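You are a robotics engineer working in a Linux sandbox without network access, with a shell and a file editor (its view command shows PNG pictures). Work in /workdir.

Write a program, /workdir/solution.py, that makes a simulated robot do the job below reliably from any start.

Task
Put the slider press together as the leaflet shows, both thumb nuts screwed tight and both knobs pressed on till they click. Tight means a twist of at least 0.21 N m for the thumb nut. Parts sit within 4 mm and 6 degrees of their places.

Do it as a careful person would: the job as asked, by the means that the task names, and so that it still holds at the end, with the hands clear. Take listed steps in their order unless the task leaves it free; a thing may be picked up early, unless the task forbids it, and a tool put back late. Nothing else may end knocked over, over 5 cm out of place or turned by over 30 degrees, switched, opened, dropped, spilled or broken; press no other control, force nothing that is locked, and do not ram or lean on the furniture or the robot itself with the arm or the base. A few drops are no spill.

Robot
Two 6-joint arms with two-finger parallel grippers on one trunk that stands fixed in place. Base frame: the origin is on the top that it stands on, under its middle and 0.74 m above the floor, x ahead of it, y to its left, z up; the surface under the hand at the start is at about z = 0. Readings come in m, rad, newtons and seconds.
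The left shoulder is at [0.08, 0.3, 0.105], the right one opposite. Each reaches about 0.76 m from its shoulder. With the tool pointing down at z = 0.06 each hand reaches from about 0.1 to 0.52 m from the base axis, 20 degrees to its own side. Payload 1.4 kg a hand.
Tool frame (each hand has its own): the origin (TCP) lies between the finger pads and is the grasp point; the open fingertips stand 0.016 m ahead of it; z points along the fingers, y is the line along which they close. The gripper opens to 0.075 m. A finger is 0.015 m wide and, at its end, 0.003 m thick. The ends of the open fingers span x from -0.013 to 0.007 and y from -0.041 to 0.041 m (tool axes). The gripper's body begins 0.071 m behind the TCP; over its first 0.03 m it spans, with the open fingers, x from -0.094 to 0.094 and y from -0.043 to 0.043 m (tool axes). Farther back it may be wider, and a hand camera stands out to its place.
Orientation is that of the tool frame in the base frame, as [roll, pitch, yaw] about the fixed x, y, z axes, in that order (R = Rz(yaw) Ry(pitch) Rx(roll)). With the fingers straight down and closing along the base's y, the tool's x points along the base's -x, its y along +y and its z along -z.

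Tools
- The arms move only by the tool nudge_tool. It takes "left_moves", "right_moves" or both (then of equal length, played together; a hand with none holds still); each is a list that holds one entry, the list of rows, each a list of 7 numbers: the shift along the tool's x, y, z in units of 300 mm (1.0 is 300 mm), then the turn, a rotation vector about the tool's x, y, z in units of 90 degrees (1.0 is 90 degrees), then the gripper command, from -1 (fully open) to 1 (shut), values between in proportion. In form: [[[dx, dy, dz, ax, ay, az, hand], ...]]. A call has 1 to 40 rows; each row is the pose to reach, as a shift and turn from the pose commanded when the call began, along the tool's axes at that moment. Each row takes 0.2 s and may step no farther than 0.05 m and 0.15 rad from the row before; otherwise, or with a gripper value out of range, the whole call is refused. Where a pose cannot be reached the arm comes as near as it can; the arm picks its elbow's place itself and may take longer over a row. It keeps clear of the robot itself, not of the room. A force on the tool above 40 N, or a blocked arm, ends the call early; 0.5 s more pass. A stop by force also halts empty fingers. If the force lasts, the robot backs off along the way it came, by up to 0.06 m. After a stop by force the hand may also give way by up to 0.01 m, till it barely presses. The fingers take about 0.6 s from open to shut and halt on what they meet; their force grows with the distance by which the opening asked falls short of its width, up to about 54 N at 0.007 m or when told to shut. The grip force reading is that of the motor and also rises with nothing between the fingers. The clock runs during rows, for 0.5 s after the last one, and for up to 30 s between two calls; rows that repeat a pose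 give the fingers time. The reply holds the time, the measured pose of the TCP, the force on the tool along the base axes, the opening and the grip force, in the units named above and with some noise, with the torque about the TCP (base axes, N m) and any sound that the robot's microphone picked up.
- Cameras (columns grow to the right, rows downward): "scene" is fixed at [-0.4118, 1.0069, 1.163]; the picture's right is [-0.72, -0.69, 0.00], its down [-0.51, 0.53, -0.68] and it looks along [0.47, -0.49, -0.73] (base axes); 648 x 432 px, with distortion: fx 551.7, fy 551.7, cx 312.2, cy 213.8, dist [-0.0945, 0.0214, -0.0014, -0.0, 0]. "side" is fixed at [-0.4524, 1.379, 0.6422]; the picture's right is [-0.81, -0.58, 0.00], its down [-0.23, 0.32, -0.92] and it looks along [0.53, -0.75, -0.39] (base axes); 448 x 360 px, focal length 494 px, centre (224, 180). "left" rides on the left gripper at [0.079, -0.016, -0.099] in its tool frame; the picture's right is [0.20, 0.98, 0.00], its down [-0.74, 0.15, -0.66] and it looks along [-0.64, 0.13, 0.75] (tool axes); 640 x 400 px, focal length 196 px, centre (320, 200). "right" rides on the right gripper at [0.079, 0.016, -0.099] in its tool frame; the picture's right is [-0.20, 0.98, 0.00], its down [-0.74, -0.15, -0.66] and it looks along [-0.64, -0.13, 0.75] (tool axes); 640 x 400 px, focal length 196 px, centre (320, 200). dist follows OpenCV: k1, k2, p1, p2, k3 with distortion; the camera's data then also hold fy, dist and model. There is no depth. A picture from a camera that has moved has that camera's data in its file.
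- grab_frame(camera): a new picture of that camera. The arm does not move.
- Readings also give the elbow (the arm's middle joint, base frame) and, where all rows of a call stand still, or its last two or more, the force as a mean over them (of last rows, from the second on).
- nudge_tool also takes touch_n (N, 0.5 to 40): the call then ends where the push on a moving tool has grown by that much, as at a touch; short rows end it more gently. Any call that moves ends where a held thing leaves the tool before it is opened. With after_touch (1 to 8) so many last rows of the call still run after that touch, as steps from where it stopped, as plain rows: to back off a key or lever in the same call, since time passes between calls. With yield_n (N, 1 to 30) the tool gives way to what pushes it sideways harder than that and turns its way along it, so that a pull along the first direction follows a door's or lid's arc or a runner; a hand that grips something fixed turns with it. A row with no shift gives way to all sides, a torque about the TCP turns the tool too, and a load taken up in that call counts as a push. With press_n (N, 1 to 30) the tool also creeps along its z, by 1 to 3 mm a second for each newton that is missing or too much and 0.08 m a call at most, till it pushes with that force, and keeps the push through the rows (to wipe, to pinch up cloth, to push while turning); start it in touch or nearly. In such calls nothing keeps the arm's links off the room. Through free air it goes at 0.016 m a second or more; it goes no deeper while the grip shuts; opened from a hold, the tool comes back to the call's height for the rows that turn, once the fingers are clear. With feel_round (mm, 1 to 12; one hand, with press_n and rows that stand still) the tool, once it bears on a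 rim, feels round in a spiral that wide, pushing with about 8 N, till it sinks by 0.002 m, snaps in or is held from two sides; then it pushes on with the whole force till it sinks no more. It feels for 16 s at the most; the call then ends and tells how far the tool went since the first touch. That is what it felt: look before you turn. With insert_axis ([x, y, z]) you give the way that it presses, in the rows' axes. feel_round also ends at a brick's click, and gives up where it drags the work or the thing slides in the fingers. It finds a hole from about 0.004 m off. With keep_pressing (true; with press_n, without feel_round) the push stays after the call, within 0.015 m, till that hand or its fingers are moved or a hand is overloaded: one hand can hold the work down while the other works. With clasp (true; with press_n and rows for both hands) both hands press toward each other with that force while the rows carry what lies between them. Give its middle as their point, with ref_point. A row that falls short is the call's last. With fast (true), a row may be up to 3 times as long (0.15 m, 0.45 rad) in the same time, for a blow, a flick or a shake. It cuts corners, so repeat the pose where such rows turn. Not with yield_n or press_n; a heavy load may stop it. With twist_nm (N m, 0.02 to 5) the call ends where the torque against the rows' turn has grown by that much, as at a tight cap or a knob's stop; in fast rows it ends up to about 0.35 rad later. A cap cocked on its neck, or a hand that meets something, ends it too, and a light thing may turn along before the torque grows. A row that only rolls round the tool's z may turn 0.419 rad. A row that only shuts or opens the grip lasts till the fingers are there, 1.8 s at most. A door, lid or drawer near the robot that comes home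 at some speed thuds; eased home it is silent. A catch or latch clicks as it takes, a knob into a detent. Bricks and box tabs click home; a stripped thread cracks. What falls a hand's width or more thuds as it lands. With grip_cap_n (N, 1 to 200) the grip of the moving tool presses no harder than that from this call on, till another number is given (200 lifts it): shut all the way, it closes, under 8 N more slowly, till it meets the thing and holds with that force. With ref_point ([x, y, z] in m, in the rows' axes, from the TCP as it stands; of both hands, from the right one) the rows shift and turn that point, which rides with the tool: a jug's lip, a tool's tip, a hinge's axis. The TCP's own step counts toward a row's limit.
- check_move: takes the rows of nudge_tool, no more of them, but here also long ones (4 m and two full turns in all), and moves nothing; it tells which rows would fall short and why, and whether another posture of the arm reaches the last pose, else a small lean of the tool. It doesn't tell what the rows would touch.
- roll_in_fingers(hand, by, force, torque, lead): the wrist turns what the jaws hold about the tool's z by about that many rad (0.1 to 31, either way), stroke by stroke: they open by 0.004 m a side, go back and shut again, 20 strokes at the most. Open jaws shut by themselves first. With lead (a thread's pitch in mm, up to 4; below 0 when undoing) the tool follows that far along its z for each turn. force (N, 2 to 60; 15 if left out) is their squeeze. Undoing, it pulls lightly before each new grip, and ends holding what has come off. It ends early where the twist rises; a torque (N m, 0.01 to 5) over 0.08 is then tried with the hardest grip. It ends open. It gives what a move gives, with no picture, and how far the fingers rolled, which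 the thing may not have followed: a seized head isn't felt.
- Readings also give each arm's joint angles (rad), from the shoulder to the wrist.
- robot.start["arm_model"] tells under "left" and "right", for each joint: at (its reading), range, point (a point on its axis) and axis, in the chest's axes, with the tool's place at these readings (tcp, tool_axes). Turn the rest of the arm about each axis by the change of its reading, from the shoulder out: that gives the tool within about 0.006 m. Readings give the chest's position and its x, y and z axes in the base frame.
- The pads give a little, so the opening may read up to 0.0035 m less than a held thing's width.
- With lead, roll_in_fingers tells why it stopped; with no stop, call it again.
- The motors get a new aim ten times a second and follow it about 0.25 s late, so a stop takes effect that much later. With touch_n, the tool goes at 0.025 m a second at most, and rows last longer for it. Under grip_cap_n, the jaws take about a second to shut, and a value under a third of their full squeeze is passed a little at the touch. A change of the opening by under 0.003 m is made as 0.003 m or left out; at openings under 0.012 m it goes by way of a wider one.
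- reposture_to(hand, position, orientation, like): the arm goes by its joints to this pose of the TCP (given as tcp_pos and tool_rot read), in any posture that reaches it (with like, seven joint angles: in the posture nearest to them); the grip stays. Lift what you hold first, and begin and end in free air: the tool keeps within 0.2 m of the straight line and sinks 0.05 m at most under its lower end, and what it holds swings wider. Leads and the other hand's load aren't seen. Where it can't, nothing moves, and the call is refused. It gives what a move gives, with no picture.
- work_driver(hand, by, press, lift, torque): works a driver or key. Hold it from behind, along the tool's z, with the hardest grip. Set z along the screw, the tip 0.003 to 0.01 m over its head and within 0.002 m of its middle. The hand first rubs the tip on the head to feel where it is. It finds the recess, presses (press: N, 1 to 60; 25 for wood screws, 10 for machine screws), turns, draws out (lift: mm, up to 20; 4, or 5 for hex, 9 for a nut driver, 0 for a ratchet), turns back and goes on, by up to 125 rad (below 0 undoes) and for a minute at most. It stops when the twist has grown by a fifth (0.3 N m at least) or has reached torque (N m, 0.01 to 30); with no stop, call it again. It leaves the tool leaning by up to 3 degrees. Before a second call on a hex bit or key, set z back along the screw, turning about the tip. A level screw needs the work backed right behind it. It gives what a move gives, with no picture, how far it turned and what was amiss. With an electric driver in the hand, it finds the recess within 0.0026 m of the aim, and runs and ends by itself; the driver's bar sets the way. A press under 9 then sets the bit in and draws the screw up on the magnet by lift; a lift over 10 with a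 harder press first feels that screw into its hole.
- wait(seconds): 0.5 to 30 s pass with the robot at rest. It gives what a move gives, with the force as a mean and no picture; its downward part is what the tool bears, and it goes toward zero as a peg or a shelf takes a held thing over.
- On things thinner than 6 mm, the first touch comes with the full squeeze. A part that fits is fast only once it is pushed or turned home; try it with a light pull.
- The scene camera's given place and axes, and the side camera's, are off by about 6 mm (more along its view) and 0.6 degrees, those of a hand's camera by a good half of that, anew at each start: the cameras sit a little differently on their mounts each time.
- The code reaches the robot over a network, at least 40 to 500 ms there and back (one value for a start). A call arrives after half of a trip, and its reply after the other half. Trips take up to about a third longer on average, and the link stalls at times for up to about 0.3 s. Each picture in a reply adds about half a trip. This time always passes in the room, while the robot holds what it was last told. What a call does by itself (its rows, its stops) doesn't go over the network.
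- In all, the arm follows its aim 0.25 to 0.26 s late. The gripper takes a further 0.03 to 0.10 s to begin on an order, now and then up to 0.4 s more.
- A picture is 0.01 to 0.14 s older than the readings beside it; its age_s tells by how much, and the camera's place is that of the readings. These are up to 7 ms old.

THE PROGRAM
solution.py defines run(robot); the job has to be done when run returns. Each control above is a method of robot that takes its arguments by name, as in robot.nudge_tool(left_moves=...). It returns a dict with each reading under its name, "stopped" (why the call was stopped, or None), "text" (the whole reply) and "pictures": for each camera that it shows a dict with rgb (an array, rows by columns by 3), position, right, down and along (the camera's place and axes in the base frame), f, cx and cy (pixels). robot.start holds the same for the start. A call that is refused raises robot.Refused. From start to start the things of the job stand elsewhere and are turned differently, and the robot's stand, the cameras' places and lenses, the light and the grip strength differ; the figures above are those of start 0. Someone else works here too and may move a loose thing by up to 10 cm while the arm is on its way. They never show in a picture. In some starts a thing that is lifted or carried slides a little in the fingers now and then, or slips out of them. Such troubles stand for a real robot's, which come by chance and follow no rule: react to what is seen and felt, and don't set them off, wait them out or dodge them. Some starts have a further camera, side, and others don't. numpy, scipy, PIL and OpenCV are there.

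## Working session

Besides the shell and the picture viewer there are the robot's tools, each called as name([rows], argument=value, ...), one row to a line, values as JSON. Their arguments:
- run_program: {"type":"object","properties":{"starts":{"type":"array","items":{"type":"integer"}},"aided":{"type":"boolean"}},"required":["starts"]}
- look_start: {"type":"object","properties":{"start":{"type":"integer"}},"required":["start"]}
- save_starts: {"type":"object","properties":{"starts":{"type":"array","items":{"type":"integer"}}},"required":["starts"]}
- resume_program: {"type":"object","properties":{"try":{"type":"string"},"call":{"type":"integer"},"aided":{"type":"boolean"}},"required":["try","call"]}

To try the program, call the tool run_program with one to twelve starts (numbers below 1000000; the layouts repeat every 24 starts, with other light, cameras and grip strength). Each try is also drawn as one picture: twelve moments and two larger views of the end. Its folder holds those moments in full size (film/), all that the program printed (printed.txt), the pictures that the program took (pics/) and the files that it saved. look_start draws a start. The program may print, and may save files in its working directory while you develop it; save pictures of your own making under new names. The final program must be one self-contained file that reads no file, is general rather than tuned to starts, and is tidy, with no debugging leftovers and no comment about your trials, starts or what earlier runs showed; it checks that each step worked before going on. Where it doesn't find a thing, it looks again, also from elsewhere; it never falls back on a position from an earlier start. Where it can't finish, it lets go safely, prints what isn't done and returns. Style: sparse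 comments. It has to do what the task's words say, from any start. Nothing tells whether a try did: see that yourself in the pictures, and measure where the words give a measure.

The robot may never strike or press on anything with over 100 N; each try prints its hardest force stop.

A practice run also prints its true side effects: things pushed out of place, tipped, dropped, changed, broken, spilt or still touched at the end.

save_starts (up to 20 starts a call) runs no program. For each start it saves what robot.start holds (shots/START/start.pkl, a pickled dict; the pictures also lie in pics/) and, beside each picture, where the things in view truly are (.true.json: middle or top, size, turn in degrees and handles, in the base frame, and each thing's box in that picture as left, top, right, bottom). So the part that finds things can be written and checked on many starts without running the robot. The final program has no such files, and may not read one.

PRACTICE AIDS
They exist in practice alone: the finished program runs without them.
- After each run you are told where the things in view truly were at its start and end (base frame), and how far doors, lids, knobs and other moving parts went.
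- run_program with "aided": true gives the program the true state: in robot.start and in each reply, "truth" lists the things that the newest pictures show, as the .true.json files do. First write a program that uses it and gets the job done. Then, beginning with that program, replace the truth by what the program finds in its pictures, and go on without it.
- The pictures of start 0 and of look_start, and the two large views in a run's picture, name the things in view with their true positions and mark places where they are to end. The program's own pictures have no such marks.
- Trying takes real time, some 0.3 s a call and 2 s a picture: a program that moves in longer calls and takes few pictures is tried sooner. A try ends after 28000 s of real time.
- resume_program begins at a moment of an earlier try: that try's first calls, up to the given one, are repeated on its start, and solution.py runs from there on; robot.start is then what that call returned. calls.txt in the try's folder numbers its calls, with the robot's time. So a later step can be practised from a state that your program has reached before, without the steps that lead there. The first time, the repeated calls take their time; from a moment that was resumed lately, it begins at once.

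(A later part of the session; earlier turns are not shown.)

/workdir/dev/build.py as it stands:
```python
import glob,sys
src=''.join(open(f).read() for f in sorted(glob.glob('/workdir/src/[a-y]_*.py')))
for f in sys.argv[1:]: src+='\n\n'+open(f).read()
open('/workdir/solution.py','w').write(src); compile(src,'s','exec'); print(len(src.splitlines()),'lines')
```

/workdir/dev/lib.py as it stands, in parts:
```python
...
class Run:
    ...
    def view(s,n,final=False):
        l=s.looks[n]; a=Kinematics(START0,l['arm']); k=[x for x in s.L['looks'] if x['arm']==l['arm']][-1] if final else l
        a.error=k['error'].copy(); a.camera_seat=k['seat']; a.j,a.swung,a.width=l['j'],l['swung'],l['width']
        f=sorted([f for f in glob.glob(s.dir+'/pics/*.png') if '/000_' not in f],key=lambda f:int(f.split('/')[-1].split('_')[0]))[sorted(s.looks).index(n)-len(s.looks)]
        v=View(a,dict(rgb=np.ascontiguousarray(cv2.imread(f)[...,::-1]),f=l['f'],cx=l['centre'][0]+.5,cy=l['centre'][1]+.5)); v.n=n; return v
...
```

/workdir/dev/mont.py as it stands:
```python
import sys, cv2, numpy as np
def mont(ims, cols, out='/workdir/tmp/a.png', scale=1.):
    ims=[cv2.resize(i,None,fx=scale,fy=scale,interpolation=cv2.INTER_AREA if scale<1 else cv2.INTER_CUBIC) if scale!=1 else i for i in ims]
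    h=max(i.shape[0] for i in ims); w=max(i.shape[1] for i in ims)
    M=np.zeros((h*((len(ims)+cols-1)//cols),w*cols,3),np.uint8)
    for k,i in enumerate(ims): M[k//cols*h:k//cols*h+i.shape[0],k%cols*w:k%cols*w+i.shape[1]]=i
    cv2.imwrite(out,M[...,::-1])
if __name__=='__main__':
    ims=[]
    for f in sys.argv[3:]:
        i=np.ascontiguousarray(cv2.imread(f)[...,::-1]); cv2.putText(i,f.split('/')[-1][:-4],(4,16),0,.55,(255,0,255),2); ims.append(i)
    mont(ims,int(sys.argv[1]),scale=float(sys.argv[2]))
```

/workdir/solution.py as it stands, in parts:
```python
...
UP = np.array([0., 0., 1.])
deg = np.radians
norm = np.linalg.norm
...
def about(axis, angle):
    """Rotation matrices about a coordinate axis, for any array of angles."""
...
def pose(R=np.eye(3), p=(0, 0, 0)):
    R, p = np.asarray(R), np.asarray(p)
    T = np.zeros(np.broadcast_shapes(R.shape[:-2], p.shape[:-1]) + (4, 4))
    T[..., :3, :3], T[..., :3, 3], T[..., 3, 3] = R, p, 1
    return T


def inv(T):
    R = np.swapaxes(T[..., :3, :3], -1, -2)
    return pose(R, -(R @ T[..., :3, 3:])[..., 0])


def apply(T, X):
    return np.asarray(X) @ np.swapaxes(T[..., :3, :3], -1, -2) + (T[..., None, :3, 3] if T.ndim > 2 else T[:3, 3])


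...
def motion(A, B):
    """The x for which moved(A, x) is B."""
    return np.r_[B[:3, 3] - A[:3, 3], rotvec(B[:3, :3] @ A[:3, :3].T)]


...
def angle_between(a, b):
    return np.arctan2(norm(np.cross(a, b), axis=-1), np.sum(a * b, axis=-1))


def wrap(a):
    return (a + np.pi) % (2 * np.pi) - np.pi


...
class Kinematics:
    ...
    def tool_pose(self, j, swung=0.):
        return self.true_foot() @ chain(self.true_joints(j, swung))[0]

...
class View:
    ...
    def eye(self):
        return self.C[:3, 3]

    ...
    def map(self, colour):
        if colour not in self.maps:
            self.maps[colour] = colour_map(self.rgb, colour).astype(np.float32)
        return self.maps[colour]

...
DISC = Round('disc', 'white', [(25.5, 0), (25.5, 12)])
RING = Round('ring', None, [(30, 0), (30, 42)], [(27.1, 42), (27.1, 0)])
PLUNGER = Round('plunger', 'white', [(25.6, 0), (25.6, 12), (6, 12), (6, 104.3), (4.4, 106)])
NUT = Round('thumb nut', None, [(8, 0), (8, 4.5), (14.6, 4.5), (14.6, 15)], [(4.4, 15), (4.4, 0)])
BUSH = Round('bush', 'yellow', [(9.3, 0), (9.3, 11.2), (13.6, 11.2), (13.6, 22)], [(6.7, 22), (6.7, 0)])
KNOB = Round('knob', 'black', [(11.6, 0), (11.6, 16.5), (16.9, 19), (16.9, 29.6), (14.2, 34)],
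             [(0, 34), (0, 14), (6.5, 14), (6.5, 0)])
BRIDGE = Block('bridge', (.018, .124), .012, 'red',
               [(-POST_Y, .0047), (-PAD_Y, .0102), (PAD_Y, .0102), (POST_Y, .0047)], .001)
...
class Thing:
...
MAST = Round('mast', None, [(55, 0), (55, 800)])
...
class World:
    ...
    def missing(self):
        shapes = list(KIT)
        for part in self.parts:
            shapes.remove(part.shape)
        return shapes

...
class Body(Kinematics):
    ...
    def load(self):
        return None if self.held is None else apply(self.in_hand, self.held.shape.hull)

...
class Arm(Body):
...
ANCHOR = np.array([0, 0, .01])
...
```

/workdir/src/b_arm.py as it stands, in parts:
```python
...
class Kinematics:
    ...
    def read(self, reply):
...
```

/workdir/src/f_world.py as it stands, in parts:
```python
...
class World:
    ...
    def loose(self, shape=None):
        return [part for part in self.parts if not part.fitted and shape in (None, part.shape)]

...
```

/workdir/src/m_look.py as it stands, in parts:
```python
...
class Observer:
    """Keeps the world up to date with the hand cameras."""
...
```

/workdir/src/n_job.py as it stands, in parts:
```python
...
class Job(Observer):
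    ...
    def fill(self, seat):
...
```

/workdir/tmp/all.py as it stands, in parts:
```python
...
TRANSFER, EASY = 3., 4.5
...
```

```bash
cd /workdir; cat src/m_*.py src/n_*.py
```

```text
# ---------------------------------------------------------------- looking

# Survey poses about each arm's foot: bearing, distance, height, pitch and roll.
SURVEY = ([(a, .31, .185, .15, 85) for a in (95, 60, 25, -10, -45)] + [(-74, .28, .185, .15, 0)]
          + [(a, .38, .21, .3, 0) for a in (-55, -15, 25)] + [(a, .31, .185, .15, -85) for a in (-55, -20, 15, 50)]
          + [(a, .38, .21, .3, 0) for a in (60, 95)])
SEEN = .35


class Observer:
    """Keeps the world up to date with the hand cameras."""

    def __init__(self, robot):
        self.world = World()
        self.arms = [Arm(robot, name, self.world) for name in ('left', 'right')]
        self.rng, self.surveys = np.random.default_rng(1), 0

    def park(self, keep=None):
        for arm in self.arms:
            if arm is not keep and np.abs(arm.j - arm.parked).max() > .1:
                arm.lift(SAFE_HEIGHT - arm.T[2, 3])
                arm.travel(arm.parked)

    def sweep(self):
        """Views of the whole bench; each later sweep takes them from somewhat other places."""
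        views, again = [], min(self.surveys, 1)
        for arm in self.arms:
            self.park(arm)
            arm.lift(SAFE_HEIGHT - arm.T[2, 3])
            for bearing, r, z, pitch, roll in SURVEY:
                a = deg(bearing + again * self.rng.uniform(-15, 15)) * arm.side
                R = tool(a, pitch + .15 * again, deg(roll) * arm.side)
                j = arm.joints(arm.foot @ pose(R, [r * np.cos(a), r * np.sin(a), z + .015 * again]))
                if arm.spare(j) > 0 and arm.clearance(j, OPEN)[0] > .01:
                    arm.travel(j, OPEN)
                    views.append(arm.look())
            seat_camera(arm, [view for view in views if view.arm is arm])
        self.surveys += 1
        return views

    def survey(self):
        """Calibrates the arms and finds the press, the boards, the leaflet and the loose parts."""
        world = self.world
        for _ in range(3):
            views = self.sweep()
            marks = find_landmarks(views)
            if marks and marks[0].colour == 'red':
                break
        else:
            raise Trouble('the press base is nowhere to be seen')
        calibrate(self.arms, marks, views, (30, 20, 12, 6, 3, 3))
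        world.set_base(marks[0].T)
        world.boards = [Thing(Block('board', mark.half, BOARD_TOP), mark.T) for mark in marks[1:]]
        leaflet = find_leaflet(views)
        world.fixed = [MAST, leaflet] if leaflet else world.fixed
        world.parts = [part for part in world.parts if part.fitted]
        find_parts(views, world)
        for part in world.loose():
            if not part.stands and part.shape is not BRIDGE and part in world.parts:
                self.inspect(part)

    def inspect(self, part):
        """Looks from several sides at where a part was thought to be, and takes what lies there from these views."""
        world, views, spot = self.world, [], part.centre
        for arm in self.arms:
            arm.lift(SAFE_HEIGHT - arm.T[2, 3])
        for arm, j in vantages(world, spot, self.rng):
            self.park(arm)
            arm.travel(j, OPEN)
            views.append(arm.look())
        world.parts.remove(part)
        for other in world.loose():
            near = [view for view in best_views(views, other.centre) if norm(view.eye - other.centre) < .35]
            if len(near) > 1 and not self.still_there(Thing(other.shape, other.T), near, other):
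                world.parts.remove(other)
        if part.shape is not BRIDGE:
            world.parts += [found for found in identify(spot, [part.shape], views, world, 2) if found.likeness > .85]
        find_parts(views, world, spot, .2)

    def still_there(self, part, views, itself=None):
        """Fits a part that lies still to the views, and tells whether they show it."""
        others, was = [thing for thing in self.world.things if thing is not itself], part.centre
        flat = abs(part.axis[2]) > .9999
        spread = [.004, .004, .0004 if flat else .0015, *[.005 if flat else .04] * 2, .04]
        fit([part], views, pose(p=was), spread, (6, 3, 2), others)
        return agreement(part, views, others) > SEEN and norm(part.centre - was) < .012

    def measure_held(self, view):
        """Finds the held part in the fingers, where it may have slid and turned."""
        arm, trials = view.arm, []
        others = [thing for thing in self.world.things if thing is not arm.held]
        slides = [(0, 0, 0)] + [(x, z, turn) for x in (-.005, 0, .005) for z in (-.005, 0, .005) for turn in (-.2, 0, .2)]
        for x, z, turn in slides:
            part = Thing(arm.held.shape, arm.T @ pose(about(1, turn), ANCHOR + [x, 0, z]) @ pose(p=-ANCHOR) @ arm.in_hand)
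            fit([part], [view], arm.T @ pose(p=ANCHOR + [x, 0, z]), [.002, .0003, .002, .006, .06, .02], (6, 3, 2), others)
            trials.append((agreement(part, [view], others), part))
            if trials[0][0] > .6:
                break
        share, part = max(trials, key=lambda trial: trial[0])
        if share < SEEN:
            arm.set_grip(0)
            raise Trouble(f'the {part.shape.name} cannot be made out in the fingers')
        arm.held.T, arm.in_hand = part.T, inv(arm.T) @ part.T

    def measure_press(self, view, without=None):
        """The press's pose as this view has it."""
        pieces = [Thing(thing.shape, thing.T) for thing in self.world.assembly if thing is not without]
        others = pieces + [without] * bool(without)
        press = fit(pieces, [view], self.world.base, [.002, .002, .001, .005, .005, .01], (6, 3, 2), others)
        if agreement(pieces[0], [view], others) < .2:
            raise Astray('the press is not where it was')
        return press

    def sight(self, arm):
        """Measures the held part and the press in one picture; gives the press's pose and the part's on it."""
        view = arm.look()
        self.measure_held(view)
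        press = self.measure_press(view, arm.held)
        return press, inv(press) @ arm.held.T

    def locate(self, part, view):
        """The pose on the press of a part that has been let go there; None if the view does not show it."""
        press = self.measure_press(view, part)
        others = [Thing(thing.shape, press @ inv(self.world.base) @ thing.T) for thing in self.world.assembly if thing is not part]
        probe = Thing(part.shape, press @ inv(self.world.base) @ part.T)
        fit([probe], [view], pose(p=probe.T[:3, 3]), [.002, .002, .0015, .02, .02, .02], (5, 3, 2), others)
        return inv(press) @ probe.T if agreement(probe, [view], others) > SEEN else None


# ---------------------------------------------------------------- the job

LEAD, TIGHT_TWIST = .00125, .34
NUDGES = np.array([[0, 0], [0, 0], [1, 0], [-1, 0], [0, 1], [0, -1]]) * .0012


class Job(Observer):
    def __init__(self, robot):
        super().__init__(robot)
        self.seats = [Seat(shape, 1 if KIT.index(shape) == k else -1) for k, shape in enumerate(KIT)]

    def work(self):
        for arm in self.arms:
            arm.lift(.04, .03)
        for _ in range(2):
            self.survey()
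            if not self.world.missing():
                break
        # Of each pair, the seat farther from the shoulders comes first.
        self.seats.sort(key=lambda seat: (KIT.index(seat.shape), abs((self.world.base @ seat.local)[1, 3])))
        for seat in self.seats:
            self.fill(seat)

    def fill(self, seat):
        failures = 0
        for _ in range(24):
            try:
                self.advance(seat)
            except Trouble as trouble:
                failures += 1
                print(f'{seat.name}: {trouble}')
                if failures > 8:
                    break
                self.recover(trouble, failures)
            if seat.done:
                return
        raise Trouble(f'the {seat.name} could not be fitted')

    def advance(self, seat):
        """Does the next thing that the seat needs."""
        world = self.world
        if seat.part is None:
            seat.part = next((part for part in world.loose(seat.shape) if seat.holds(inv(world.base) @ part.T)), None)
        if seat.part is not None:
            seat.part.fitted = True
            if seat.shape is NUT:
                self.tighten(seat)
            elif seat.shape in (BUSH, KNOB):
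                self.press_home(seat)
            seat.done = True
        elif not world.loose(seat.shape):
            raise Astray(f'no {seat.shape.name} has been found')
        else:
            move = best_move(world, seat)
            self.pick(move)
            if move.release is None:
                self.insert(move.arm, seat)
            else:
                self.put_down(move.arm, [(move.rest, [move.release])])

    def recover(self, trouble, failures):
        for arm in self.arms:
            try:
                self.empty(arm)
            except Lost as lost:
                trouble = lost
        if isinstance(trouble, Lost) and trouble.part in self.world.parts:
            trouble.part.fitted = False
            for seat in self.seats:
                if seat.part is trouble.part:
                    seat.part = None
            self.inspect(trouble.part)
        if isinstance(trouble, Astray) or self.world.missing() or failures % 4 == 0:
            self.survey()

    def empty(self, arm):
        """Takes a hand out of where it is and lays by what it holds."""
        if arm.held is None:
            arm.release(NARROW_GAP)
            arm.lift(max(HOVER, SAFE_HEIGHT - arm.T[2, 3]))
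        elif arm.held.fitted:
            arm.release(NARROW_GAP)
            arm.lift(HOVER)
        else:
            self.lift_clear(arm)
            self.put_down(arm, [])

    # ------------------------------------------------------------ taking and putting

    def close_on(self, move):
        """Looks at the part from afar and from close by, then grips it."""
        arm, part = move.arm, move.part
        self.park(arm)
        for close in (False, True):
            T = part.T @ move.grasp
            j = arm.reach(shifted(T, HOVER * UP)) if close else arm.outlook(T, move.opening)
            if j is not None:
                arm.travel(j, move.opening)
                if not self.still_there(part, [arm.look()]):
                    raise Lost(part, 'is not where it was')
        T = part.T @ move.grasp
        arm.settle(arm.reach(shifted(T, HOVER * UP)), .002)
        arm.glide(arm.reach(shifted(T, .002 * UP)))
        arm.settle(arm.reach(T), .0008, .6)
        arm.set_grip(0)
        if not -.005 < arm.width - move.width < .004:
            arm.set_grip(move.opening)
            raise Lost(part, 'was missed by the fingers')
        offset = motion(inv(move.grasp), inv(arm.T) @ part.T)
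        arm.held, arm.held_width = part, arm.width
        arm.in_hand = moved(inv(move.grasp), offset * [1, 0, 1, 0, 1, 0])

    def lift_clear(self, arm):
        """Lifts the held part off whatever it stands on or in."""
        part = arm.held
        around = [thing.bounds[1][2] for thing in self.world.assembly
                  if thing.distance(apply(part.T, part.shape.hull)).min() < .008]
        arm.lift(max([HOVER] + [top + .006 - part.bounds[0][2] for top in around]))

    def pick(self, move):
        self.close_on(move)
        self.lift_clear(move.arm)
        self.measure_held(move.arm.look())

    def best_spin(self, arm, T, **how):
        """The turn about its axis with which the held part is best taken to T; None if there is none."""
        spins = GRASPS[arm.held.shape].spins
        cost = tool_costs(arm, T @ spins @ inv(arm.in_hand), arm.width, margin=-.0005, **how)
        return spins[cost.argmin()] if cost.min() < np.inf else None

    def put_down(self, arm, choices):
        """Lays the held part by as planned or, failing that, in the first way that works."""
        world, part = self.world, arm.held
        places, cramped = free_places(world, part)
        places = places[np.argsort(cramped + 3 * norm(places - part.centre, axis=1))[:60:6]]
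        as_held = [(T, [T]) for T in world.lay(part.shape, part.T[:3, :3], places)]
        for rest, releases in itertools.chain(choices, stages(world, part), as_held):
            spin = self.best_spin(arm, releases[0])
            if spin is not None:
                break
        else:
            raise Trouble(f'there is no room to lay the {part.shape.name} down')

        def goal(z):
            return arm.reach(shifted(releases[0] @ spin, z * UP) @ inv(arm.in_hand))

        arm.travel(goal(HOVER))
        self.measure_held(arm.look())
        arm.glide(goal(.005))
        arm.lower(goal, .005, -.0015)
        arm.release(GAP)
        part.T = rest
        arm.lift(max(HOVER, part.bounds[1][2] + .025 - arm.T[2, 3]))
        if part.shape is not BRIDGE and min(rest[2, 2], releases[0][2, 2]) < .999:
            self.inspect(part)

    # ------------------------------------------------------------ fitting

    def insert(self, arm, seat):
        """Lays the held part on its seat, checking at each place where it could hang up."""
        world, part = self.world, arm.held
        spin = self.best_spin(arm, world.base @ seat.local, **seat.access(world.base))
        if spin is None:
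            raise Trouble(f'the {part.shape.name} sits badly in the fingers')
        press, xy = world.base, seat.xy

        def goal(z):
            return arm.reach(press @ seat.at(xy, z) @ spin @ inv(arm.in_hand))

        j = arm.outlook(arm.tool_pose(goal(seat.hover)), arm.width) if seat.hover < POST_TOP else None
        if j is not None:
            arm.travel(j)
            self.sight(arm)
        arm.travel(goal(seat.hover))
        press, local = self.sight(arm)
        for gate, meets in seat.gates:
            for nudge in NUDGES:
                xy = self.middle_of(meets, seat) + nudge
                for _ in range(3):
                    arm.glide(goal(gate + .004), .003)
                    arm.settle(goal(gate + .004), .0005, .7)
                    press, local = self.sight(arm)
                    ends = part.shape.hull[[0, -1]] * [1, 1, 0]
                    if norm((apply(local, ends) - apply(seat.at(xy, gate + .004) @ spin, ends))[:, :2], axis=1).max() < .0008:
                        break
                depth = max(gate - .008, seat.laid - .003)
                arm.lower(goal, gate + .004, depth)
                press, local = self.sight(arm)
                if local[2, 3] < gate - .0022:
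                    break
            else:
                raise Trouble(f'the {part.shape.name} hangs up')
        xy = seat.xy if seat.shape is BUSH else xy
        for nudge in NUDGES:
            if local[2, 3] < seat.laid + .002:
                break
            xy = xy + nudge
            arm.lower(goal, local[2, 3] + .003 * nudge.any(), seat.laid - .003)
            press, local = self.sight(arm)
            xy = xy - nudge
        else:
            raise Trouble(f'the {part.shape.name} does not go down')
        arm.glide(goal(local[2, 3]))
        part.T = world.base @ pose(about(2, np.arctan2(local[1, 0], local[0, 0])), [*local[:2, 3], seat.laid])
        self.leave(arm, part, seat)

    def middle_of(self, shape, seat):
        """Where on the press the earlier part of that shape on the seat's side stands."""
        for other in self.seats:
            if other.shape is shape and other.side == seat.side:
                return apply(inv(self.world.base), other.part.T[:3, 3])[:2]
        return seat.xy

    def leave(self, arm, part, seat):
        """Lets go of a part on the press and checks that it sits on its seat; gives its height."""
        expected = inv(self.world.base) @ part.T
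        arm.release(NARROW_GAP)
        part.T = self.world.base @ expected
        arm.lift(max(HOVER, part.bounds[1][2] + .025 - arm.T[2, 3]))
        local = self.locate(part, arm.look())
        if local is None or not seat.holds(local):
            raise Lost(part, 'does not sit on its seat')
        part.T = self.world.base @ pose(about(2, np.arctan2(local[1, 0], local[0, 0])), [*local[:2, 3], expected[2, 3]])
        seat.part, part.fitted = part, True
        return local[2, 3]

    def holds_on_seat(self, seat):
        """The costs of all grasps on the seated part that also suit it when it is home: by arm, hold and spin."""
        part, world = seat.part, self.world
        home = shifted(part.T, (seat.home - part.T[2, 3]) * UP)
        lifts = pose(p=np.outer([0, .008, part.T[2, 3] - seat.home + HOVER], UP))
        return np.array([grasp_costs(arm, part, home, lifts=lifts, gap=NARROW_GAP, steepest=.75) for arm in world.arms])

    def tighten(self, seat):
        """Screws the nut down stroke by stroke until the twist says that it is tight."""
        part, costs, grasps = seat.part, self.holds_on_seat(seat), GRASPS[NUT]
        free = np.isfinite(costs)
        runs = np.cumprod([np.roll(free, k, 2) for k in range(14)], 0).sum(0)
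        choice = np.where(runs > 2, runs - 12 * np.abs(grasps.pitch)[:, None] - 5 * grasps.cost[:, None], -np.inf)
        if choice.max() == -np.inf:
            raise Trouble('no hand can turn the nut')
        side, hold, spin = np.unravel_index(choice.argmax(), choice.shape)
        arm, span = self.arms[side], deg(10) * (runs[side, hold, spin] - 1)
        self.close_on(Move(0, part, arm, hold, spin, NARROW_GAP))
        press, local = self.sight(arm)
        arm.held, z, opening = None, local[2, 3] - .001, arm.width + NARROW_GAP
        facing, turns = np.arctan2(local[1, 0], local[0, 0]), np.linspace(0, span, 2 + int(span / .12))

        def goal(turn):
            height = max(z - LEAD * turn / (2 * np.pi), seat.home - .001)
            return arm.reach(press @ pose(about(2, facing - turn), [*seat.xy, height]) @ inv(arm.in_hand))

        def twist():
            return arm.reply[arm.name + '_torque'][2]

        idle = []
        for _ in range(int(12 * 2 * np.pi / span)):
            arm.glide(goal(0))
            arm.set_grip(0)
            if arm.width < .02:
                raise Lost(part, 'is no longer on its stud')
            if arm.play([goal(turn) for turn in turns], twist_nm=.3) is None:
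                idle.append(twist())
                turn = span
            else:
                turn = -motion(arm.tool_pose(goal(0)), arm.T)[5]
                while turn < span + .1 and twist() - np.median(idle or [.1]) < TIGHT_TWIST:
                    turn += .035
                    arm.play([goal(turn)] * 3)
                if turn < span + .1:
                    break
            arm.set_grip(opening)
            arm.play([goal(t) for t in turns[turns < turn][::-1]])
            z -= LEAD * turn / (2 * np.pi)
        else:
            raise Lost(part, 'does not take on its stud')
        arm.aim = arm.j.copy()
        part.T = self.world.base @ pose(p=[*seat.xy, seat.home])
        if self.leave(arm, part, seat) > seat.home + .002:
            raise Trouble('the nut is stiff before it is down')

    def press_home(self, seat):
        """Pushes the bush down to its flange, or the knob until it clicks."""
        part, costs = seat.part, self.holds_on_seat(seat)
        if costs.min() == np.inf:
            raise Trouble(f'no hand can push the {part.shape.name}')
        side, hold, spin = np.unravel_index(costs.argmin(), costs.shape)
        arm = self.arms[side]
        self.close_on(Move(0, part, arm, hold, spin, NARROW_GAP))
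        press, local = self.sight(arm)
        xy, facing = seat.xy if part.shape is BUSH else local[:2, 3], np.arctan2(local[1, 0], local[0, 0])

        def goal(z):
            return arm.reach(press @ pose(about(2, facing), [*xy, z]) @ inv(arm.in_hand))

        def height():
            return apply(inv(press), part.T[:3, 3])[2]

        arm.sounds = ''
        for forces in ((8, 14, 20, 25, 25), (15, 25, 30, 34, 34)):
            arm.lower(goal, height(), height() - .003)
            for force in forces:
                if 'snap' in arm.sounds or arm.bear_down(goal(height()), force):
                    break
            arm.glide(goal(seat.home), .005)
            press, local = self.sight(arm)
            home = 'snap' in arm.sounds or part.shape is BUSH and local[2, 3] < seat.home + .0015
            if home:
                break
        part.T = self.world.base @ pose(p=[*xy, seat.home if home else local[2, 3]])
        self.leave(arm, part, seat)
        if not home:
            raise Trouble(f'the {part.shape.name} has not gone home')

    def finish(self):
        """Leaves both hands empty and clear of the press."""
        for arm in self.arms:
            try:
                if arm.held is not None:
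                    self.empty(arm)
            except Trouble as trouble:
                print(trouble)
        self.park()


def run(robot):
    job = Job(robot)
    for step in (job.work, job.finish):
        try:
            step()
        except Trouble as trouble:
            print(f'Stopped: {trouble}.')
    undone = [seat.name for seat in job.seats if not seat.done]
    print('Not done: ' + ', '.join(undone) + '.' if undone else 'The press is together.')
```

```bash
cd /workdir; cat dev/dbg.py dev/lib.py dev/t_plan.py dev/t_find.py
```

```text
import pickle, time, traceback
np.set_printoptions(precision=2, suppress=True, linewidth=200)
TRUE = {'forming disc': DISC, 'forming ring': RING, 'plunger': PLUNGER, 'thumb nut': NUT, 'guide bush': BUSH, 'press knob': KNOB, 'press bridge': BRIDGE}
LOG = dict(calls=[], looks=[], fits=[])
class Spy:
    def __init__(s, robot):
        s.r, s.start, s.Refused, s.n, s.truth, s.all = robot, robot.start, robot.Refused, 0, [], []
        s.note(robot.start)
    def note(s, r):
        if r.get('truth'): s.truth = r['truth']; s.all += r['truth']
    def __getattr__(s, name):
        def call(**kw):
            r = getattr(s.r, name)(**kw); s.n += 1; s.note(r)
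            LOG['calls'].append((name, kw, {k: v for k, v in r.items() if k != 'pictures'}))
            extra = {k: v for k, v in r.items() if v is not None and k not in s.start and k not in ('truth', 'taken') and 'allow a turn' not in k and 'mean force' not in k}
            if extra or r.get('stopped'): print('   call', s.n, name, r.get('stopped'), extra)
            return r
        return call
_look, _play, _fit = Arm.look, Arm.play, fit
def look(s):
    v = _look(s); v.n = s.robot.n; v.truth = s.robot.truth
    LOG['looks'].append(dict(n=v.n, arm=s.name, j=v.j, swung=v.swung, width=v.width, f=v.f, centre=v.centre, truth=v.truth, in_hand=s.in_hand if s.held else None,
        held=s.held.shape.name if s.held else None, error=s.error.copy(), seat=s.camera_seat.copy(), things=[(t.shape.name, t.T.copy(), t is s.held) for t in s.world.things]))
    return v
def play(s, path, *a, **k):
    r = _play(s, path, *a, **k); LOG.setdefault('plays', []).append((s.robot.n, s.name, s.aim.copy(), s.j.copy(), s.reply[s.name + '_ft_force'], s.reply[s.name + '_torque'], s.held is not None)); return r
def fit(things, views, *a, **k):
    before = [t.T.copy() for t in things]; r = _fit(things, views, *a, **k)
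    if len(views) <= 2: LOG['fits'].append(dict(n=[v.n for v in views], C=[v.C.copy() for v in views], things=[(t.shape.name, b, t.T.copy()) for t, b in zip(things, before)]))
    return r
Arm.look, Arm.play = look, play
def mm(A, B):
    x = motion(A, B); return np.r_[x[:3] * 1e3, np.degrees(x[3:])].round(1)
def gauge(job, truth):
    B = [t for t in truth if t['name'] == 'press base'][-1]
    return job.base @ inv(pose(about(2, deg(B['yaw'] + 90)), [*B['centre'][:2], 0]))
def truth_parts(job, robot):
    G = gauge(job, robot.all); tr = list({(t['name'], *np.round(t['centre'], 2)): t for t in robot.all}.values())
    for t in tr:
        if t['name'] == 'leaflet':
            job.world.fixed.append(Thing(LEAFLET, G @ pose(about(2, deg(t['yaw'] + 90)), [*t['centre'][:2], 0]) @ pose(about(1, -LEAFLET_SLOPE), [-.107, 0, 0]) @ pose(p=[.162, 0, -.1])))
        if t['name'] not in TRUE: continue
        sh = TRUE[t['name']]; c = apply(G, t['centre'])
        if any(p.shape is sh and norm(p.middle - c) < .015 for p in job.world.parts): continue
        views = sorted([v for v in job.views if v.sees(c[None])[0]], key=lambda v: norm(v.eye - c))[:6]; best = (-1, None)
        for az in (np.arange(12) * np.pi / 6 if t['tilt'] % 180 else [0]):
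            R = rot(deg(t['tilt']) * np.array([np.cos(az), np.sin(az), 0])) @ about(2, deg(t['yaw'] + 90))
            p = Thing(sh, pose(R, c) @ pose(p=[0, 0, -sh.height / 2])); a = .1 if t['tilt'] % 180 else 1e-4
            fit([p], views, pose(p=c), [.003, .003, .002 if t['tilt'] % 180 else .0003, a, a, .03], (4, 3, 2))
            best = max(best, (agreement(p, views), p), key=lambda b: b[0])
        job.world.parts.append(best[1]); print(sh.name, c, 't', t['tilt'], 'off', 1e3 * (best[1].middle - c), round(np.degrees(angle_between(best[1].axis, UP))), 'agree', round(best[0], 2), len(views))
def true_in_base(robot, shape, near=None):
    B = [t for t in robot.all if t['name'] == 'press base'][-1]
    I = inv(pose(about(2, deg(B['yaw'] + 90)), [*B['centre'][:2], 0]))
    return [(apply(I, t['centre']) * 1e3, t['tilt']) for t in robot.truth if TRUE.get(t['name']) is shape and norm(apply(I, t['centre'])[:2]) < .13], B['centre'], B['yaw']
def save():
    pickle.dump(LOG, open('log.pkl', 'wb'))
SH = {v.name: v for v in list(globals().values()) if isinstance(v, (Round, Block))}
def mark(job, robot, tag):
    W = job.world; pack = lambda ts: [(t.shape.name, t.T.copy(), t.fitted) for t in ts]
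    LOG.setdefault('states', {})[robot.n] = dict(base=job.base.copy(), fixed=pack(W.fixed), press=pack(W.press), parts=pack(W.parts), truth=robot.all[-60:],
        arms=[dict(error=a.error.copy(), camera_seat=a.camera_seat.copy(), aim=a.aim.copy(), swung=a.swung, opening=a.opening, in_hand=a.in_hand) for a in job.arms],
        held=[W.parts.index(a.held) if a.held else None for a in job.arms])
    print('# state', robot.n, tag)
def restore(job, robot, run, n):
    import glob
    st = pickle.load(open(glob.glob(f'/workdir/runs/{run}*/log.pkl')[0], 'rb'))['states'][n]; W = job.world
    def unpack(l):
        out = [Thing(SH[a], T) for a, T, _ in l]
        for t, x in zip(out, l): t.fitted = x[2]
        return out
    job.base, W.fixed, W.press, W.parts = st['base'], unpack(st['fixed']), unpack(st['press']), unpack(st['parts']); robot.all = st['truth'] + robot.all; robot.n = n
    for a, d, h in zip(job.arms, st['arms'], st['held']):
        a.__dict__.update(d); a.held = None if h is None else W.parts[h]
        if np.abs(a.aim - a.j).max() > .05: print('stale aim', a.name, a.aim, a.j); a.aim = a.j.copy()
def resumed(robot):
    if 'arm_model' not in robot.start or 'left' not in robot.start.get('pictures', {}) or 'right' not in robot.start['pictures']:
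        s0 = pickle.load(open('/workdir/shots/0/start.pkl', 'rb')); robot.start = {**s0, **robot.start, 'pictures': s0['pictures']}
    return robot
import glob,pickle,sys,time,types
import numpy as np
np.set_printoptions(precision=2,suppress=True,linewidth=220)
src=''.join(open(f).read() for f in sorted(glob.glob('/workdir/src/[a-y]_*.py')))
open('/workdir/tmp/all.py','w').write(src)
sys.path.insert(0,'/workdir/tmp')
import all as S
from all import *
from mont import mont
import os
if os.path.exists('/workdir/tmp/a.png'): os.remove('/workdir/tmp/a.png')
def load_old(run):
    D=pickle.load(open(f'/workdir/runs/{run}/log.pkl','rb'))
    arms=[Kinematics(D['start'],h) for h in('left','right')]; views=[]
    for l in D['log']:
        a=arms[l['hand']=='right']; a.read(l['r']); views.append(View(a,l['pic']))
    for a in arms:
        c=a.camera_seat.copy(); seat_camera(a,[v for v in views if v.arm is a]); print('seat',1e3*(a.camera_seat-c)[:3,3])
    return D,arms,views

SHAPES={v.name:v for v in vars(S).values() if isinstance(v,(Round,Block))}
START0=pickle.load(open('/workdir/shots/0/start.pkl','rb'))
class Run:
    def __init__(s,name):
        s.dir=glob.glob(f'/workdir/runs/{name}*')[0]; s.L=pickle.load(open(s.dir+'/log.pkl','rb')); s.looks={l['n']:l for l in s.L['looks']}
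    def view(s,n,final=False):
        l=s.looks[n]; a=Kinematics(START0,l['arm']); k=[x for x in s.L['looks'] if x['arm']==l['arm']][-1] if final else l
        a.error=k['error'].copy(); a.camera_seat=k['seat']; a.j,a.swung,a.width=l['j'],l['swung'],l['width']
        f=sorted([f for f in glob.glob(s.dir+'/pics/*.png') if '/000_' not in f],key=lambda f:int(f.split('/')[-1].split('_')[0]))[sorted(s.looks).index(n)-len(s.looks)]
        v=View(a,dict(rgb=np.ascontiguousarray(cv2.imread(f)[...,::-1]),f=l['f'],cx=l['centre'][0]+.5,cy=l['centre'][1]+.5)); v.n=n; return v
    def things(s,n): return [Thing(SHAPES[a],T) for a,T,_ in s.looks[n]['things'] if a in SHAPES]
    def fits(s,n): return [f for f in s.L['fits'] if n in f['n']]
def crop(v,c,h,things=(),size=420,step=.002,gamma=1,hide=True):
    d=norm(c-v.eye); z=(c-v.eye)/d; x=unit(np.cross(z,v.C[:3,1])); y=np.cross(z,x); q=np.linspace(-h,h,size)
    if np.abs(v.C[2,2])<.7 or v.eye[2]>0: x=unit(np.cross(z,UP)); y=np.cross(z,x)
    else: x=unit(np.cross(z,-UP)); y=np.cross(z,x)
    im=cv2.remap(v.raw,*v.project(c+q[None,:,None]*x+q[:,None,None]*y).astype(np.float32).transpose(2,0,1),cv2.INTER_CUBIC)
    im=(255*(im/255)**gamma).astype(np.uint8)
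    for t in things:
        X,m=t.shape.outline(apply(inv(t.T),v.eye)); W=apply(t.T,X)
        if hide:
            ok=v.sees(W)
            for o in things:
                if o is not t: ok&=~o.hides(W,v.eye)
            W=W[ok]
        W=W-v.eye; W=W/(W@z)[:,None]*d
        for a,b in np.c_[W@x,W@y]/h*(size-1)/2+(size-1)/2:
            if abs(a)<3e3 and abs(b)<3e3: cv2.circle(im,(int(round(a)),int(round(b))),1,(0,255,0),-1)
    cv2.putText(im,str(getattr(v,'n','')),(4,16),0,.55,(255,0,255),2)
    return im
def show_fit(R,n,k,h=None,c=None,**kw):
    v=R.view(n); f=R.fits(n)[k]; v.C=f['C'][f['n'].index(n)]; th=[Thing(SHAPES[a],T) for a,_,T in f['things']]
    return crop(v,th[0].middle if c is None else apply(th[0].T,c),h or 1.3*max(th[0].shape.radius,th[0].shape.height/2),th,**kw)
TRUE = {'forming disc': DISC, 'forming ring': RING, 'plunger': PLUNGER, 'thumb nut': NUT, 'guide bush': BUSH, 'press knob': KNOB, 'press bridge': BRIDGE}
def survey_data(run):
    """arms, marks, views, truth (in my frame) of a run's first survey"""
    d=glob.glob(f'/workdir/runs/{run}*')[0]; D=pickle.load(open(d+'/log.pkl','rb'))
    if 'log' in D:
        D,arms,views=load_old(d.split('/')[-1]); tr=[t for l in D['log'] for t in l['truth']]
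        marks=find_landmarks(views); calibrate(arms,marks,views,(30,20,12,6,3,3))
    else:
        R=Run(run); ns=sorted(R.looks)[:26 if int(run[:3])<22 else 30]; views=[R.view(n,True) for n in ns]; arms=[views[0].arm,views[-1].arm]
        for v in views: v.arm=arms[v.arm.name=='right']
        tr=[t for n in ns for t in R.looks[n]['truth']]
        marks=find_landmarks(views); calibrate(arms,marks,views,(20,12,6,3,3))
    tr=list({(t['name'],*np.round(t['centre'],2)):t for t in tr}.values())
    B=[t for t in tr if t['name']=='press base'][0]; G=marks[0].T@inv(pose(about(2,deg(B['yaw']+90)),[*B['centre'][:2],0]))
    for t in tr: t['c']=apply(G,t['centre'])
    return arms,marks,views,tr
def cached(run):
    f=f'/workdir/tmp/sv_{run}.pkl'
    if not os.path.exists(f):
        x=survey_data(run)
        for v in x[2]: v.maps={}; v.rgb=None; v.free=v.free.astype(np.uint8)
        pickle.dump(x,open(f,'wb'))
    x=pickle.load(open(f,'rb'))
    for v in x[2]: v.rgb=cv2.GaussianBlur(v.raw.astype(np.float32),(0,0),.7); v.free=v.free.astype(np.float32)
    return x
from t_find import *
def body_world(run):
    W,views,tr,d=world_of(run); old=W.arms; W.arms=[]; fixed=W.fixed
    for a in old:
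        b=Body(START0,a.name,W); b.error=a.error; b.camera_seat=a.camera_seat
    W.fixed=fixed; W.parts=[Thing(SHAPES[n],T) for n,T in pickle.load(open(f'/workdir/tmp/parts_{run}.pkl','rb'))]
    return W
def sim(run):
    W=body_world(run); out=f'{run[-2:]}({int(run.split("start")[-1])%24 if "start" in run else 1}) '; t0=time.time()
    for k,shape in enumerate(KIT):
        seat=Seat(shape,(1 if KIT.index(shape)==k else -1)*(-1 if W.base[1,3]>0 else 1)); s=''
        for n in range(7):
            parts=[p for p in W.parts if p.shape is shape and not p.fitted]
            if not parts: s+='?'; break
            m=best_move(W,parts,seat); G=GRASPS[shape]
            if np.isinf(m.cost):
                s+='INF'; m.part.T=W.base@seat.local; m.part.fitted=True; break
            if n or m.release is not None or m.cost>EASY or G.along[m.hold]: s+=f'{m.arm.name[0]}{np.degrees(G.pitch[m.hold]):.0f}'+(f'@{G.along[m.hold]}' if G.along[m.hold] else '')+('X%g'%G.height[m.hold])*int(G.width[m.hold]>.065)
            if m.release is None:
                m.part.T=W.base@seat.local; m.part.fitted=True; s+=f'={m.cost:.0f}' if m.cost>EASY else ''; break
            m.part.T=m.rest; t=np.degrees(angle_between(m.release[:3,2],UP)); s+='>'+(f'(t{t:.0f})' if t>1 else '')
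        if s: out+=f'{shape.name[-4:]} {s}; '
    return out+f'[{time.time()-t0:.0f}s]'
if __name__=='__main__':
    import multiprocessing as mp
    cv2.setNumThreads(1)
    runs=[d.split('/')[-1] for d in sorted(glob.glob('/workdir/runs/02[12]*'))]+['007_start20','011']
    if sys.argv[1:]: runs=[r for r in runs if r[-2:] in sys.argv[1:]]
    with mp.Pool(2) as P:
        for o in P.imap(sim,runs): print(o,flush=True)
from lib import *
def world_of(run):
    arms,marks,views,tr=cached(run); W=World(); W.arms=arms; W.set_base(marks[0].T)
    W.boards=[Thing(Block('board',m.half,BOARD_TOP),m.T) for m in marks[1:]]
    L=find_leaflet(views); t=[t for t in tr if t['name']=='leaflet'][0]
    d=motion(pose(about(2,deg(t['yaw']+90)),[*t['c'][:2],0])@pose(p=[-.107,0,0]),L.T@inv(TO_BODY)); W.fixed.append(L)
    return W,views,tr,d
def one(run):
    t0=time.time(); W,views,tr,d=world_of(run); t1=time.time()
    find_parts(views,W); miss=W.missing()
    out=f'{run[-2:]} leaf {(d[:2]*1e3).round()} {np.degrees(d[5]):.1f} t {t1-t0:.0f} {time.time()-t1:.0f} miss {[s.name for s in miss]} '
    for p in W.parts:
        t=min([t for t in tr if TRUE.get(t['name']) is p.shape],key=lambda t:norm(t['c']-p.middle)); sc=p.likeness; tilt=np.degrees(angle_between(p.axis,UP))
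        e=1e3*norm(t['c']-p.middle)
        if 0<sc<.85 or e>2.5 or abs(tilt-t['tilt'])>2.5: out+=f"{p.shape.name[-4:]} {sc:.2f} {e:.0f}"+(f" t{tilt:.0f}/{t['tilt']}" if tilt>1.5 or t['tilt'] else '')+'; '
    pickle.dump(([(p.shape.name,p.T) for p in W.parts]),open(f'/workdir/tmp/parts_{run}.pkl','wb'))
    return out
if __name__=='__main__':
    import multiprocessing as mp
    cv2.setNumThreads(1)
    runs=[d.split('/')[-1] for d in sorted(glob.glob('/workdir/runs/02[12]*'))]+['007_start20','011']
    if sys.argv[1:]: runs=[r for r in runs if r[-2:] in sys.argv[1:]]
    with mp.Pool(2) as P:
        for o in P.imap(one,runs): print(o,flush=True)
```

```bash
cd /workdir; cat > dev/log.py <<'EOF'
import pickle, time, traceback, io, glob, functools, builtins
np.set_printoptions(precision=1, suppress=True, linewidth=220)
TRUE = {'forming disc': DISC, 'forming ring': RING, 'plunger': PLUNGER, 'thumb nut': NUT, 'guide bush': BUSH, 'press knob': KNOB, 'press bridge': BRIDGE}
LOG = dict(calls=[], looks=[], fits=[], states={})
TXT, SHORT, DEPTH, LAST = [], [], [0], []
SH = {v.name: v for v in list(globals().values()) if isinstance(v, (Round, Block))}
RESUME = None
class Spy:
    def __init__(s, robot):
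        s.r, s.start, s.Refused, s.n, s.truth, s.all, s.t = robot, robot.start, robot.Refused, 0, [], [], 0
        s.note(robot.start)
    def note(s, r):
        if r.get('truth'): s.truth = r['truth']; s.all += r['truth']
        s.t = r.get('time', s.t)
    def __getattr__(s, name):
        def call(**kw):
            r = getattr(s.r, name)(**kw); s.n += 1; s.note(r)
            LOG['calls'].append((s.n, name, kw, {k: v for k, v in r.items() if k not in ('pictures', 'truth')}))
            extra = {k: v for k, v in r.items() if v is not None and k not in s.start and k not in ('truth', 'taken') and 'allow a turn' not in k and 'mean force' not in k}
            if extra or r.get('stopped'): say('!!', name, r.get('stopped'), extra)
            return r
        return call
def say(*a):
    TXT.append(f'{SPY.n:4d} {SPY.t:5.0f} ' + ' ' * DEPTH[0] + ' '.join(map(str, a)))
def print(*a):
    say('PRINT', *a); SHORT.append(f'[{SPY.n}] ' + ' '.join(map(str, a)))
def mm(A, B):
    x = motion(A, B); return np.r_[x[:3] * 1e3, np.degrees(x[3:])].round(1)
def lo(T):
    return f'{T[:3, 3] * 1e3} tilt {np.degrees(T[:2, 2])}'
def true_frame():
    B = [t for t in SPY.all if t['name'] == 'press base']
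    return pose(about(2, wrap(2 * deg(B[-1]['yaw'] + 90)) / 2), [*B[-1]['centre'][:2], 0]) if B else None
def true_of(part, base):
    F = true_frame()
    if F is None or base is None: return ''
    c = apply(inv(base), part.middle)
    t = [(norm(apply(inv(F), t['centre']) - c), k) for k, t in enumerate(SPY.truth) if TRUE.get(t['name']) is part.shape]
    if not t: return 'true ?'
    t = SPY.truth[min(t)[1]]
    return f"true-est {1e3 * (apply(inv(F), t['centre']) - c)} t{t['tilt']}"
def nm(x):
    if isinstance(x, Thing): return f'{x.shape.name}@{x.centre * 1e3}t{np.degrees(angle_between(x.axis, UP)):.0f}'
    if isinstance(x, (Arm, Seat)): return x.name
    if isinstance(x, Move):
        G = x.part.T @ x.grasp
        return f'{x.arm.name} {nm(x.part)} cost {x.cost:.1f} steep {np.degrees(np.arccos(-G[2, 2])):.0f} at {1e3 * apply(x.grasp, ANCHOR)} open {x.opening:.3f}' + (f' -> {lo(x.release)}' if x.release is not None else '')
    if isinstance(x, (Exception, int)): return repr(x)
    return ''
def trace(cls, name, after=None, head=True):
    f = getattr(cls, name)
    def g(s, *a, **k):
        if head: say(name, *map(nm, a)); DEPTH[0] += 1
        LAST.clear(); t0 = time.process_time()
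        try:
            r = f(s, *a, **k)
            if after: after(s, r, *a)
            return r
        finally:
            DEPTH[0] -= head
            if time.process_time() - t0 > 15: say(f'({name} cpu {time.process_time() - t0:.0f})')
    setattr(cls, name, g)
_look, _fit, _agree, _best = Arm.look, fit, agreement, best_move
def look(s):
    v = _look(s); v.n = s.robot.n
    LOG['looks'].append(dict(n=v.n, arm=s.name, j=v.j, swung=v.swung, width=v.width, f=v.f, centre=v.centre, truth=s.robot.truth, in_hand=s.in_hand if s.held else None,
        held=s.held.shape.name if s.held else None, error=s.error.copy(), seat=s.camera_seat.copy(), things=[(t.shape.name, t.T.copy(), t is s.held) for t in s.world.things]))
    return v
Arm.look = look
def fit(things, views, *a, **k):
    before = [t.T.copy() for t in things]; r = _fit(things, views, *a, **k)
    if len(views) == 1: LOG['fits'].append(dict(n=[v.n for v in views], C=[v.C.copy() for v in views], things=[(t.shape.name, b, t.T.copy()) for t, b in zip(things, before)]))
    return r
def agreement(*a, **k):
    r = _agree(*a, **k); LAST.append(round(float(r), 2)); return r
def best_move(*a):
    t0 = time.process_time(); m = _best(*a); say('move', nm(m), f'cpu {time.process_time() - t0:.0f}'); return m
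def parts_line(s, *a):
    W = s.world
    for p in W.loose(): say('part', nm(p), f'{p.likeness:.2f}', true_of_any(p, W.base))
    say('missing', [x.name for x in W.missing()])
def true_of_any(p, base):
    now, SPY.truth = SPY.truth, SPY.all[-600:]
    r = true_of(p, base); SPY.truth = now; return r
trace(Observer, 'survey', parts_line)
def after_inspect(s, r, part):
    for p in s.world.loose(part.shape): say('now', nm(p), f'{p.likeness:.2f}', true_of_any(p, s.world.base))
    say('missing', [x.name for x in s.world.missing()])
trace(Observer, 'inspect', after_inspect)
_still, _held, _press = Observer.still_there, Observer.measure_held, Observer.measure_press
def still_there(s, part, views, *a):
    T = part.T; LAST.clear(); r = _still(s, part, views, *a); say('still', part.shape.name, r, LAST, mm(T, part.T), true_of(part, s.world.base)); return r
def measure_held(s, view):
    a = view.arm; T = a.in_hand; LAST.clear()
    try: return _held(s, view)
    finally: say('held', LAST[:1], max(LAST), len(LAST), mm(T, a.in_hand), f'w {a.width * 1e3:.1f}')
def measure_press(s, view, *a):
    LAST.clear(); r = _press(s, view, *a); say('press', LAST, mm(s.world.base, r)); return r
Observer.still_there, Observer.measure_held, Observer.measure_press = still_there, measure_held, measure_press
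trace(Observer, 'sight', lambda s, r, arm: say('SIGHT', lo(r[1]), true_of(arm.held, r[0]), 'F', arm.reply[arm.name + '_ft_force']), False)
trace(Observer, 'locate', lambda s, r, part, view: say('LOCATE', LAST, r is not None and lo(r), r is not None and true_of(Thing(part.shape, r), np.eye(4))), False)
trace(Arm, 'settle', lambda s, r, goal, *a: say('settle', mm(s.tool_pose(goal), s.tool_pose(s.j))), False)
trace(Arm, 'bear_down', lambda s, r, j, f: say('bear', f, r, 'F', s.reply[s.name + '_ft_force'], lo(inv(s.world.base) @ s.held.T)), False)
trace(Arm, 'set_grip', lambda s, r, o: say(f'grip {o * 1e3:.0f} -> {s.width * 1e3:.1f}', s.reply[s.name + '_grip_force']), False)
for name in 'close_on put_down insert leave tighten press_home recover finish'.split(): trace(Job, name)
class Pk(pickle.Pickler):
    def persistent_id(s, o):
        if isinstance(o, Spy): return 'spy'
        if isinstance(o, (Round, Block)) and SH.get(o.name) is o: return o.name
        if o is MAST: return 'MAST'
        if isinstance(o, type) and o.__name__ in globals() and globals()[o.__name__] is o: return 'class ' + o.__name__
        if isinstance(o, dict) and 'pictures' in o: return 'reply'
class Un(pickle.Unpickler):
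    def persistent_load(s, i):
        return SPY if i == 'spy' else MAST if i == 'MAST' else SPY.start if i == 'reply' else globals()[i[6:]] if i[:6] == 'class ' else SH[i]
def dump(job):
    b = io.BytesIO(); Pk(b).dump((job, SPY.all[-100:])); LOG['states'][SPY.n] = b.getvalue()
_advance = Job.advance
def advance(s, seat):
    dump(s); say('=== advance', seat.name); return _advance(s, seat)
Job.advance = advance
_run, _Job = run, Job
def run(robot):
    global SPY, Job
    SPY = Spy(robot); t0 = time.process_time()
    try:
        if RESUME:
            name, SPY.n = RESUME
            job, SPY.all = Un(io.BytesIO(pickle.load(open(glob.glob(f'/workdir/runs/{name}*/log.pkl')[0], 'rb'))['states'][SPY.n])).load()
            job.work = lambda: [job.fill(seat) for seat in job.seats if not seat.done]
            class Job(_Job):
                def __new__(cls, robot): return job
        _run(SPY)
    except BaseException:
        say(traceback.format_exc()); SHORT.append(f'[{SPY.n}] ' + traceback.format_exc()[-500:])
    open('log.txt', 'w').write('\n'.join(TXT) + '\n'); pickle.dump(LOG, open('log.pkl', 'wb'))
    builtins.print('\n'.join(SHORT)[-1200:] + f'\ncalls {SPY.n} t {SPY.t:.0f} cpu {time.process_time() - t0:.0f}')
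EOF
python3 dev/build.py dev/log.py; python3 -m pyflakes solution.py 2>&1 | head; sed -i 's/m=best_move(W,parts,seat); G=GRASPS\[shape\]/G=GRASPS[shape]\n            try: m=best_move(W,seat)\n            except Trouble: m=types.SimpleNamespace(cost=np.inf,part=parts[0])/' dev/t_plan.py; grep -n "hold" dev/t_plan.py
```

```text
2205 lines
python3.13: No module named pyflakes
20:            if n or m.release is not None or m.cost>EASY or G.along[m.hold]: s+=f'{m.arm.name[0]}{np.degrees(G.pitch[m.hold]):.0f}'+(f'@{G.along[m.hold]}' if G.along[m.hold] else '')+('X%g'%G.height[m.hold])*int(G.width[m.hold]>.065)
```

```bash
cd /workdir; python3 - <<'EOF'
s=open('dev/log.py').read()
s=s.replace("if isinstance(o, type) and o.__name__ in globals() and globals()[o.__name__] is o:","if isinstance(o, type) and CLASSES.get(o.__name__) is o:").replace("globals()[i[6:]]","CLASSES[i[6:]]").replace("RESUME = None\n","RESUME = None\nCLASSES = {k: v for k, v in globals().items() if isinstance(v, type)}\n")
open('dev/log.py','w').write(s)
s=open('dev/t_plan.py').read()
i=s.index("            if n or m.release"); j=s.index("\n",i)
s=s[:i]+"            if n or m.release is not None or m.cost>EASY: s+=f'{m.arm.name[0]}{np.degrees(np.arccos(-(m.part.T@m.grasp)[2,2])):.0f}'"+s[j:]
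open('dev/t_plan.py','w').write(s)
EOF
python3 dev/build.py dev/log.py; cd dev; OMP_NUM_THREADS=1 timeout 500 python3 t_plan.py 52 53
```

```text
2206 lines
52(4)  nut r30>l8; [7s]
53(5) [7s]
```

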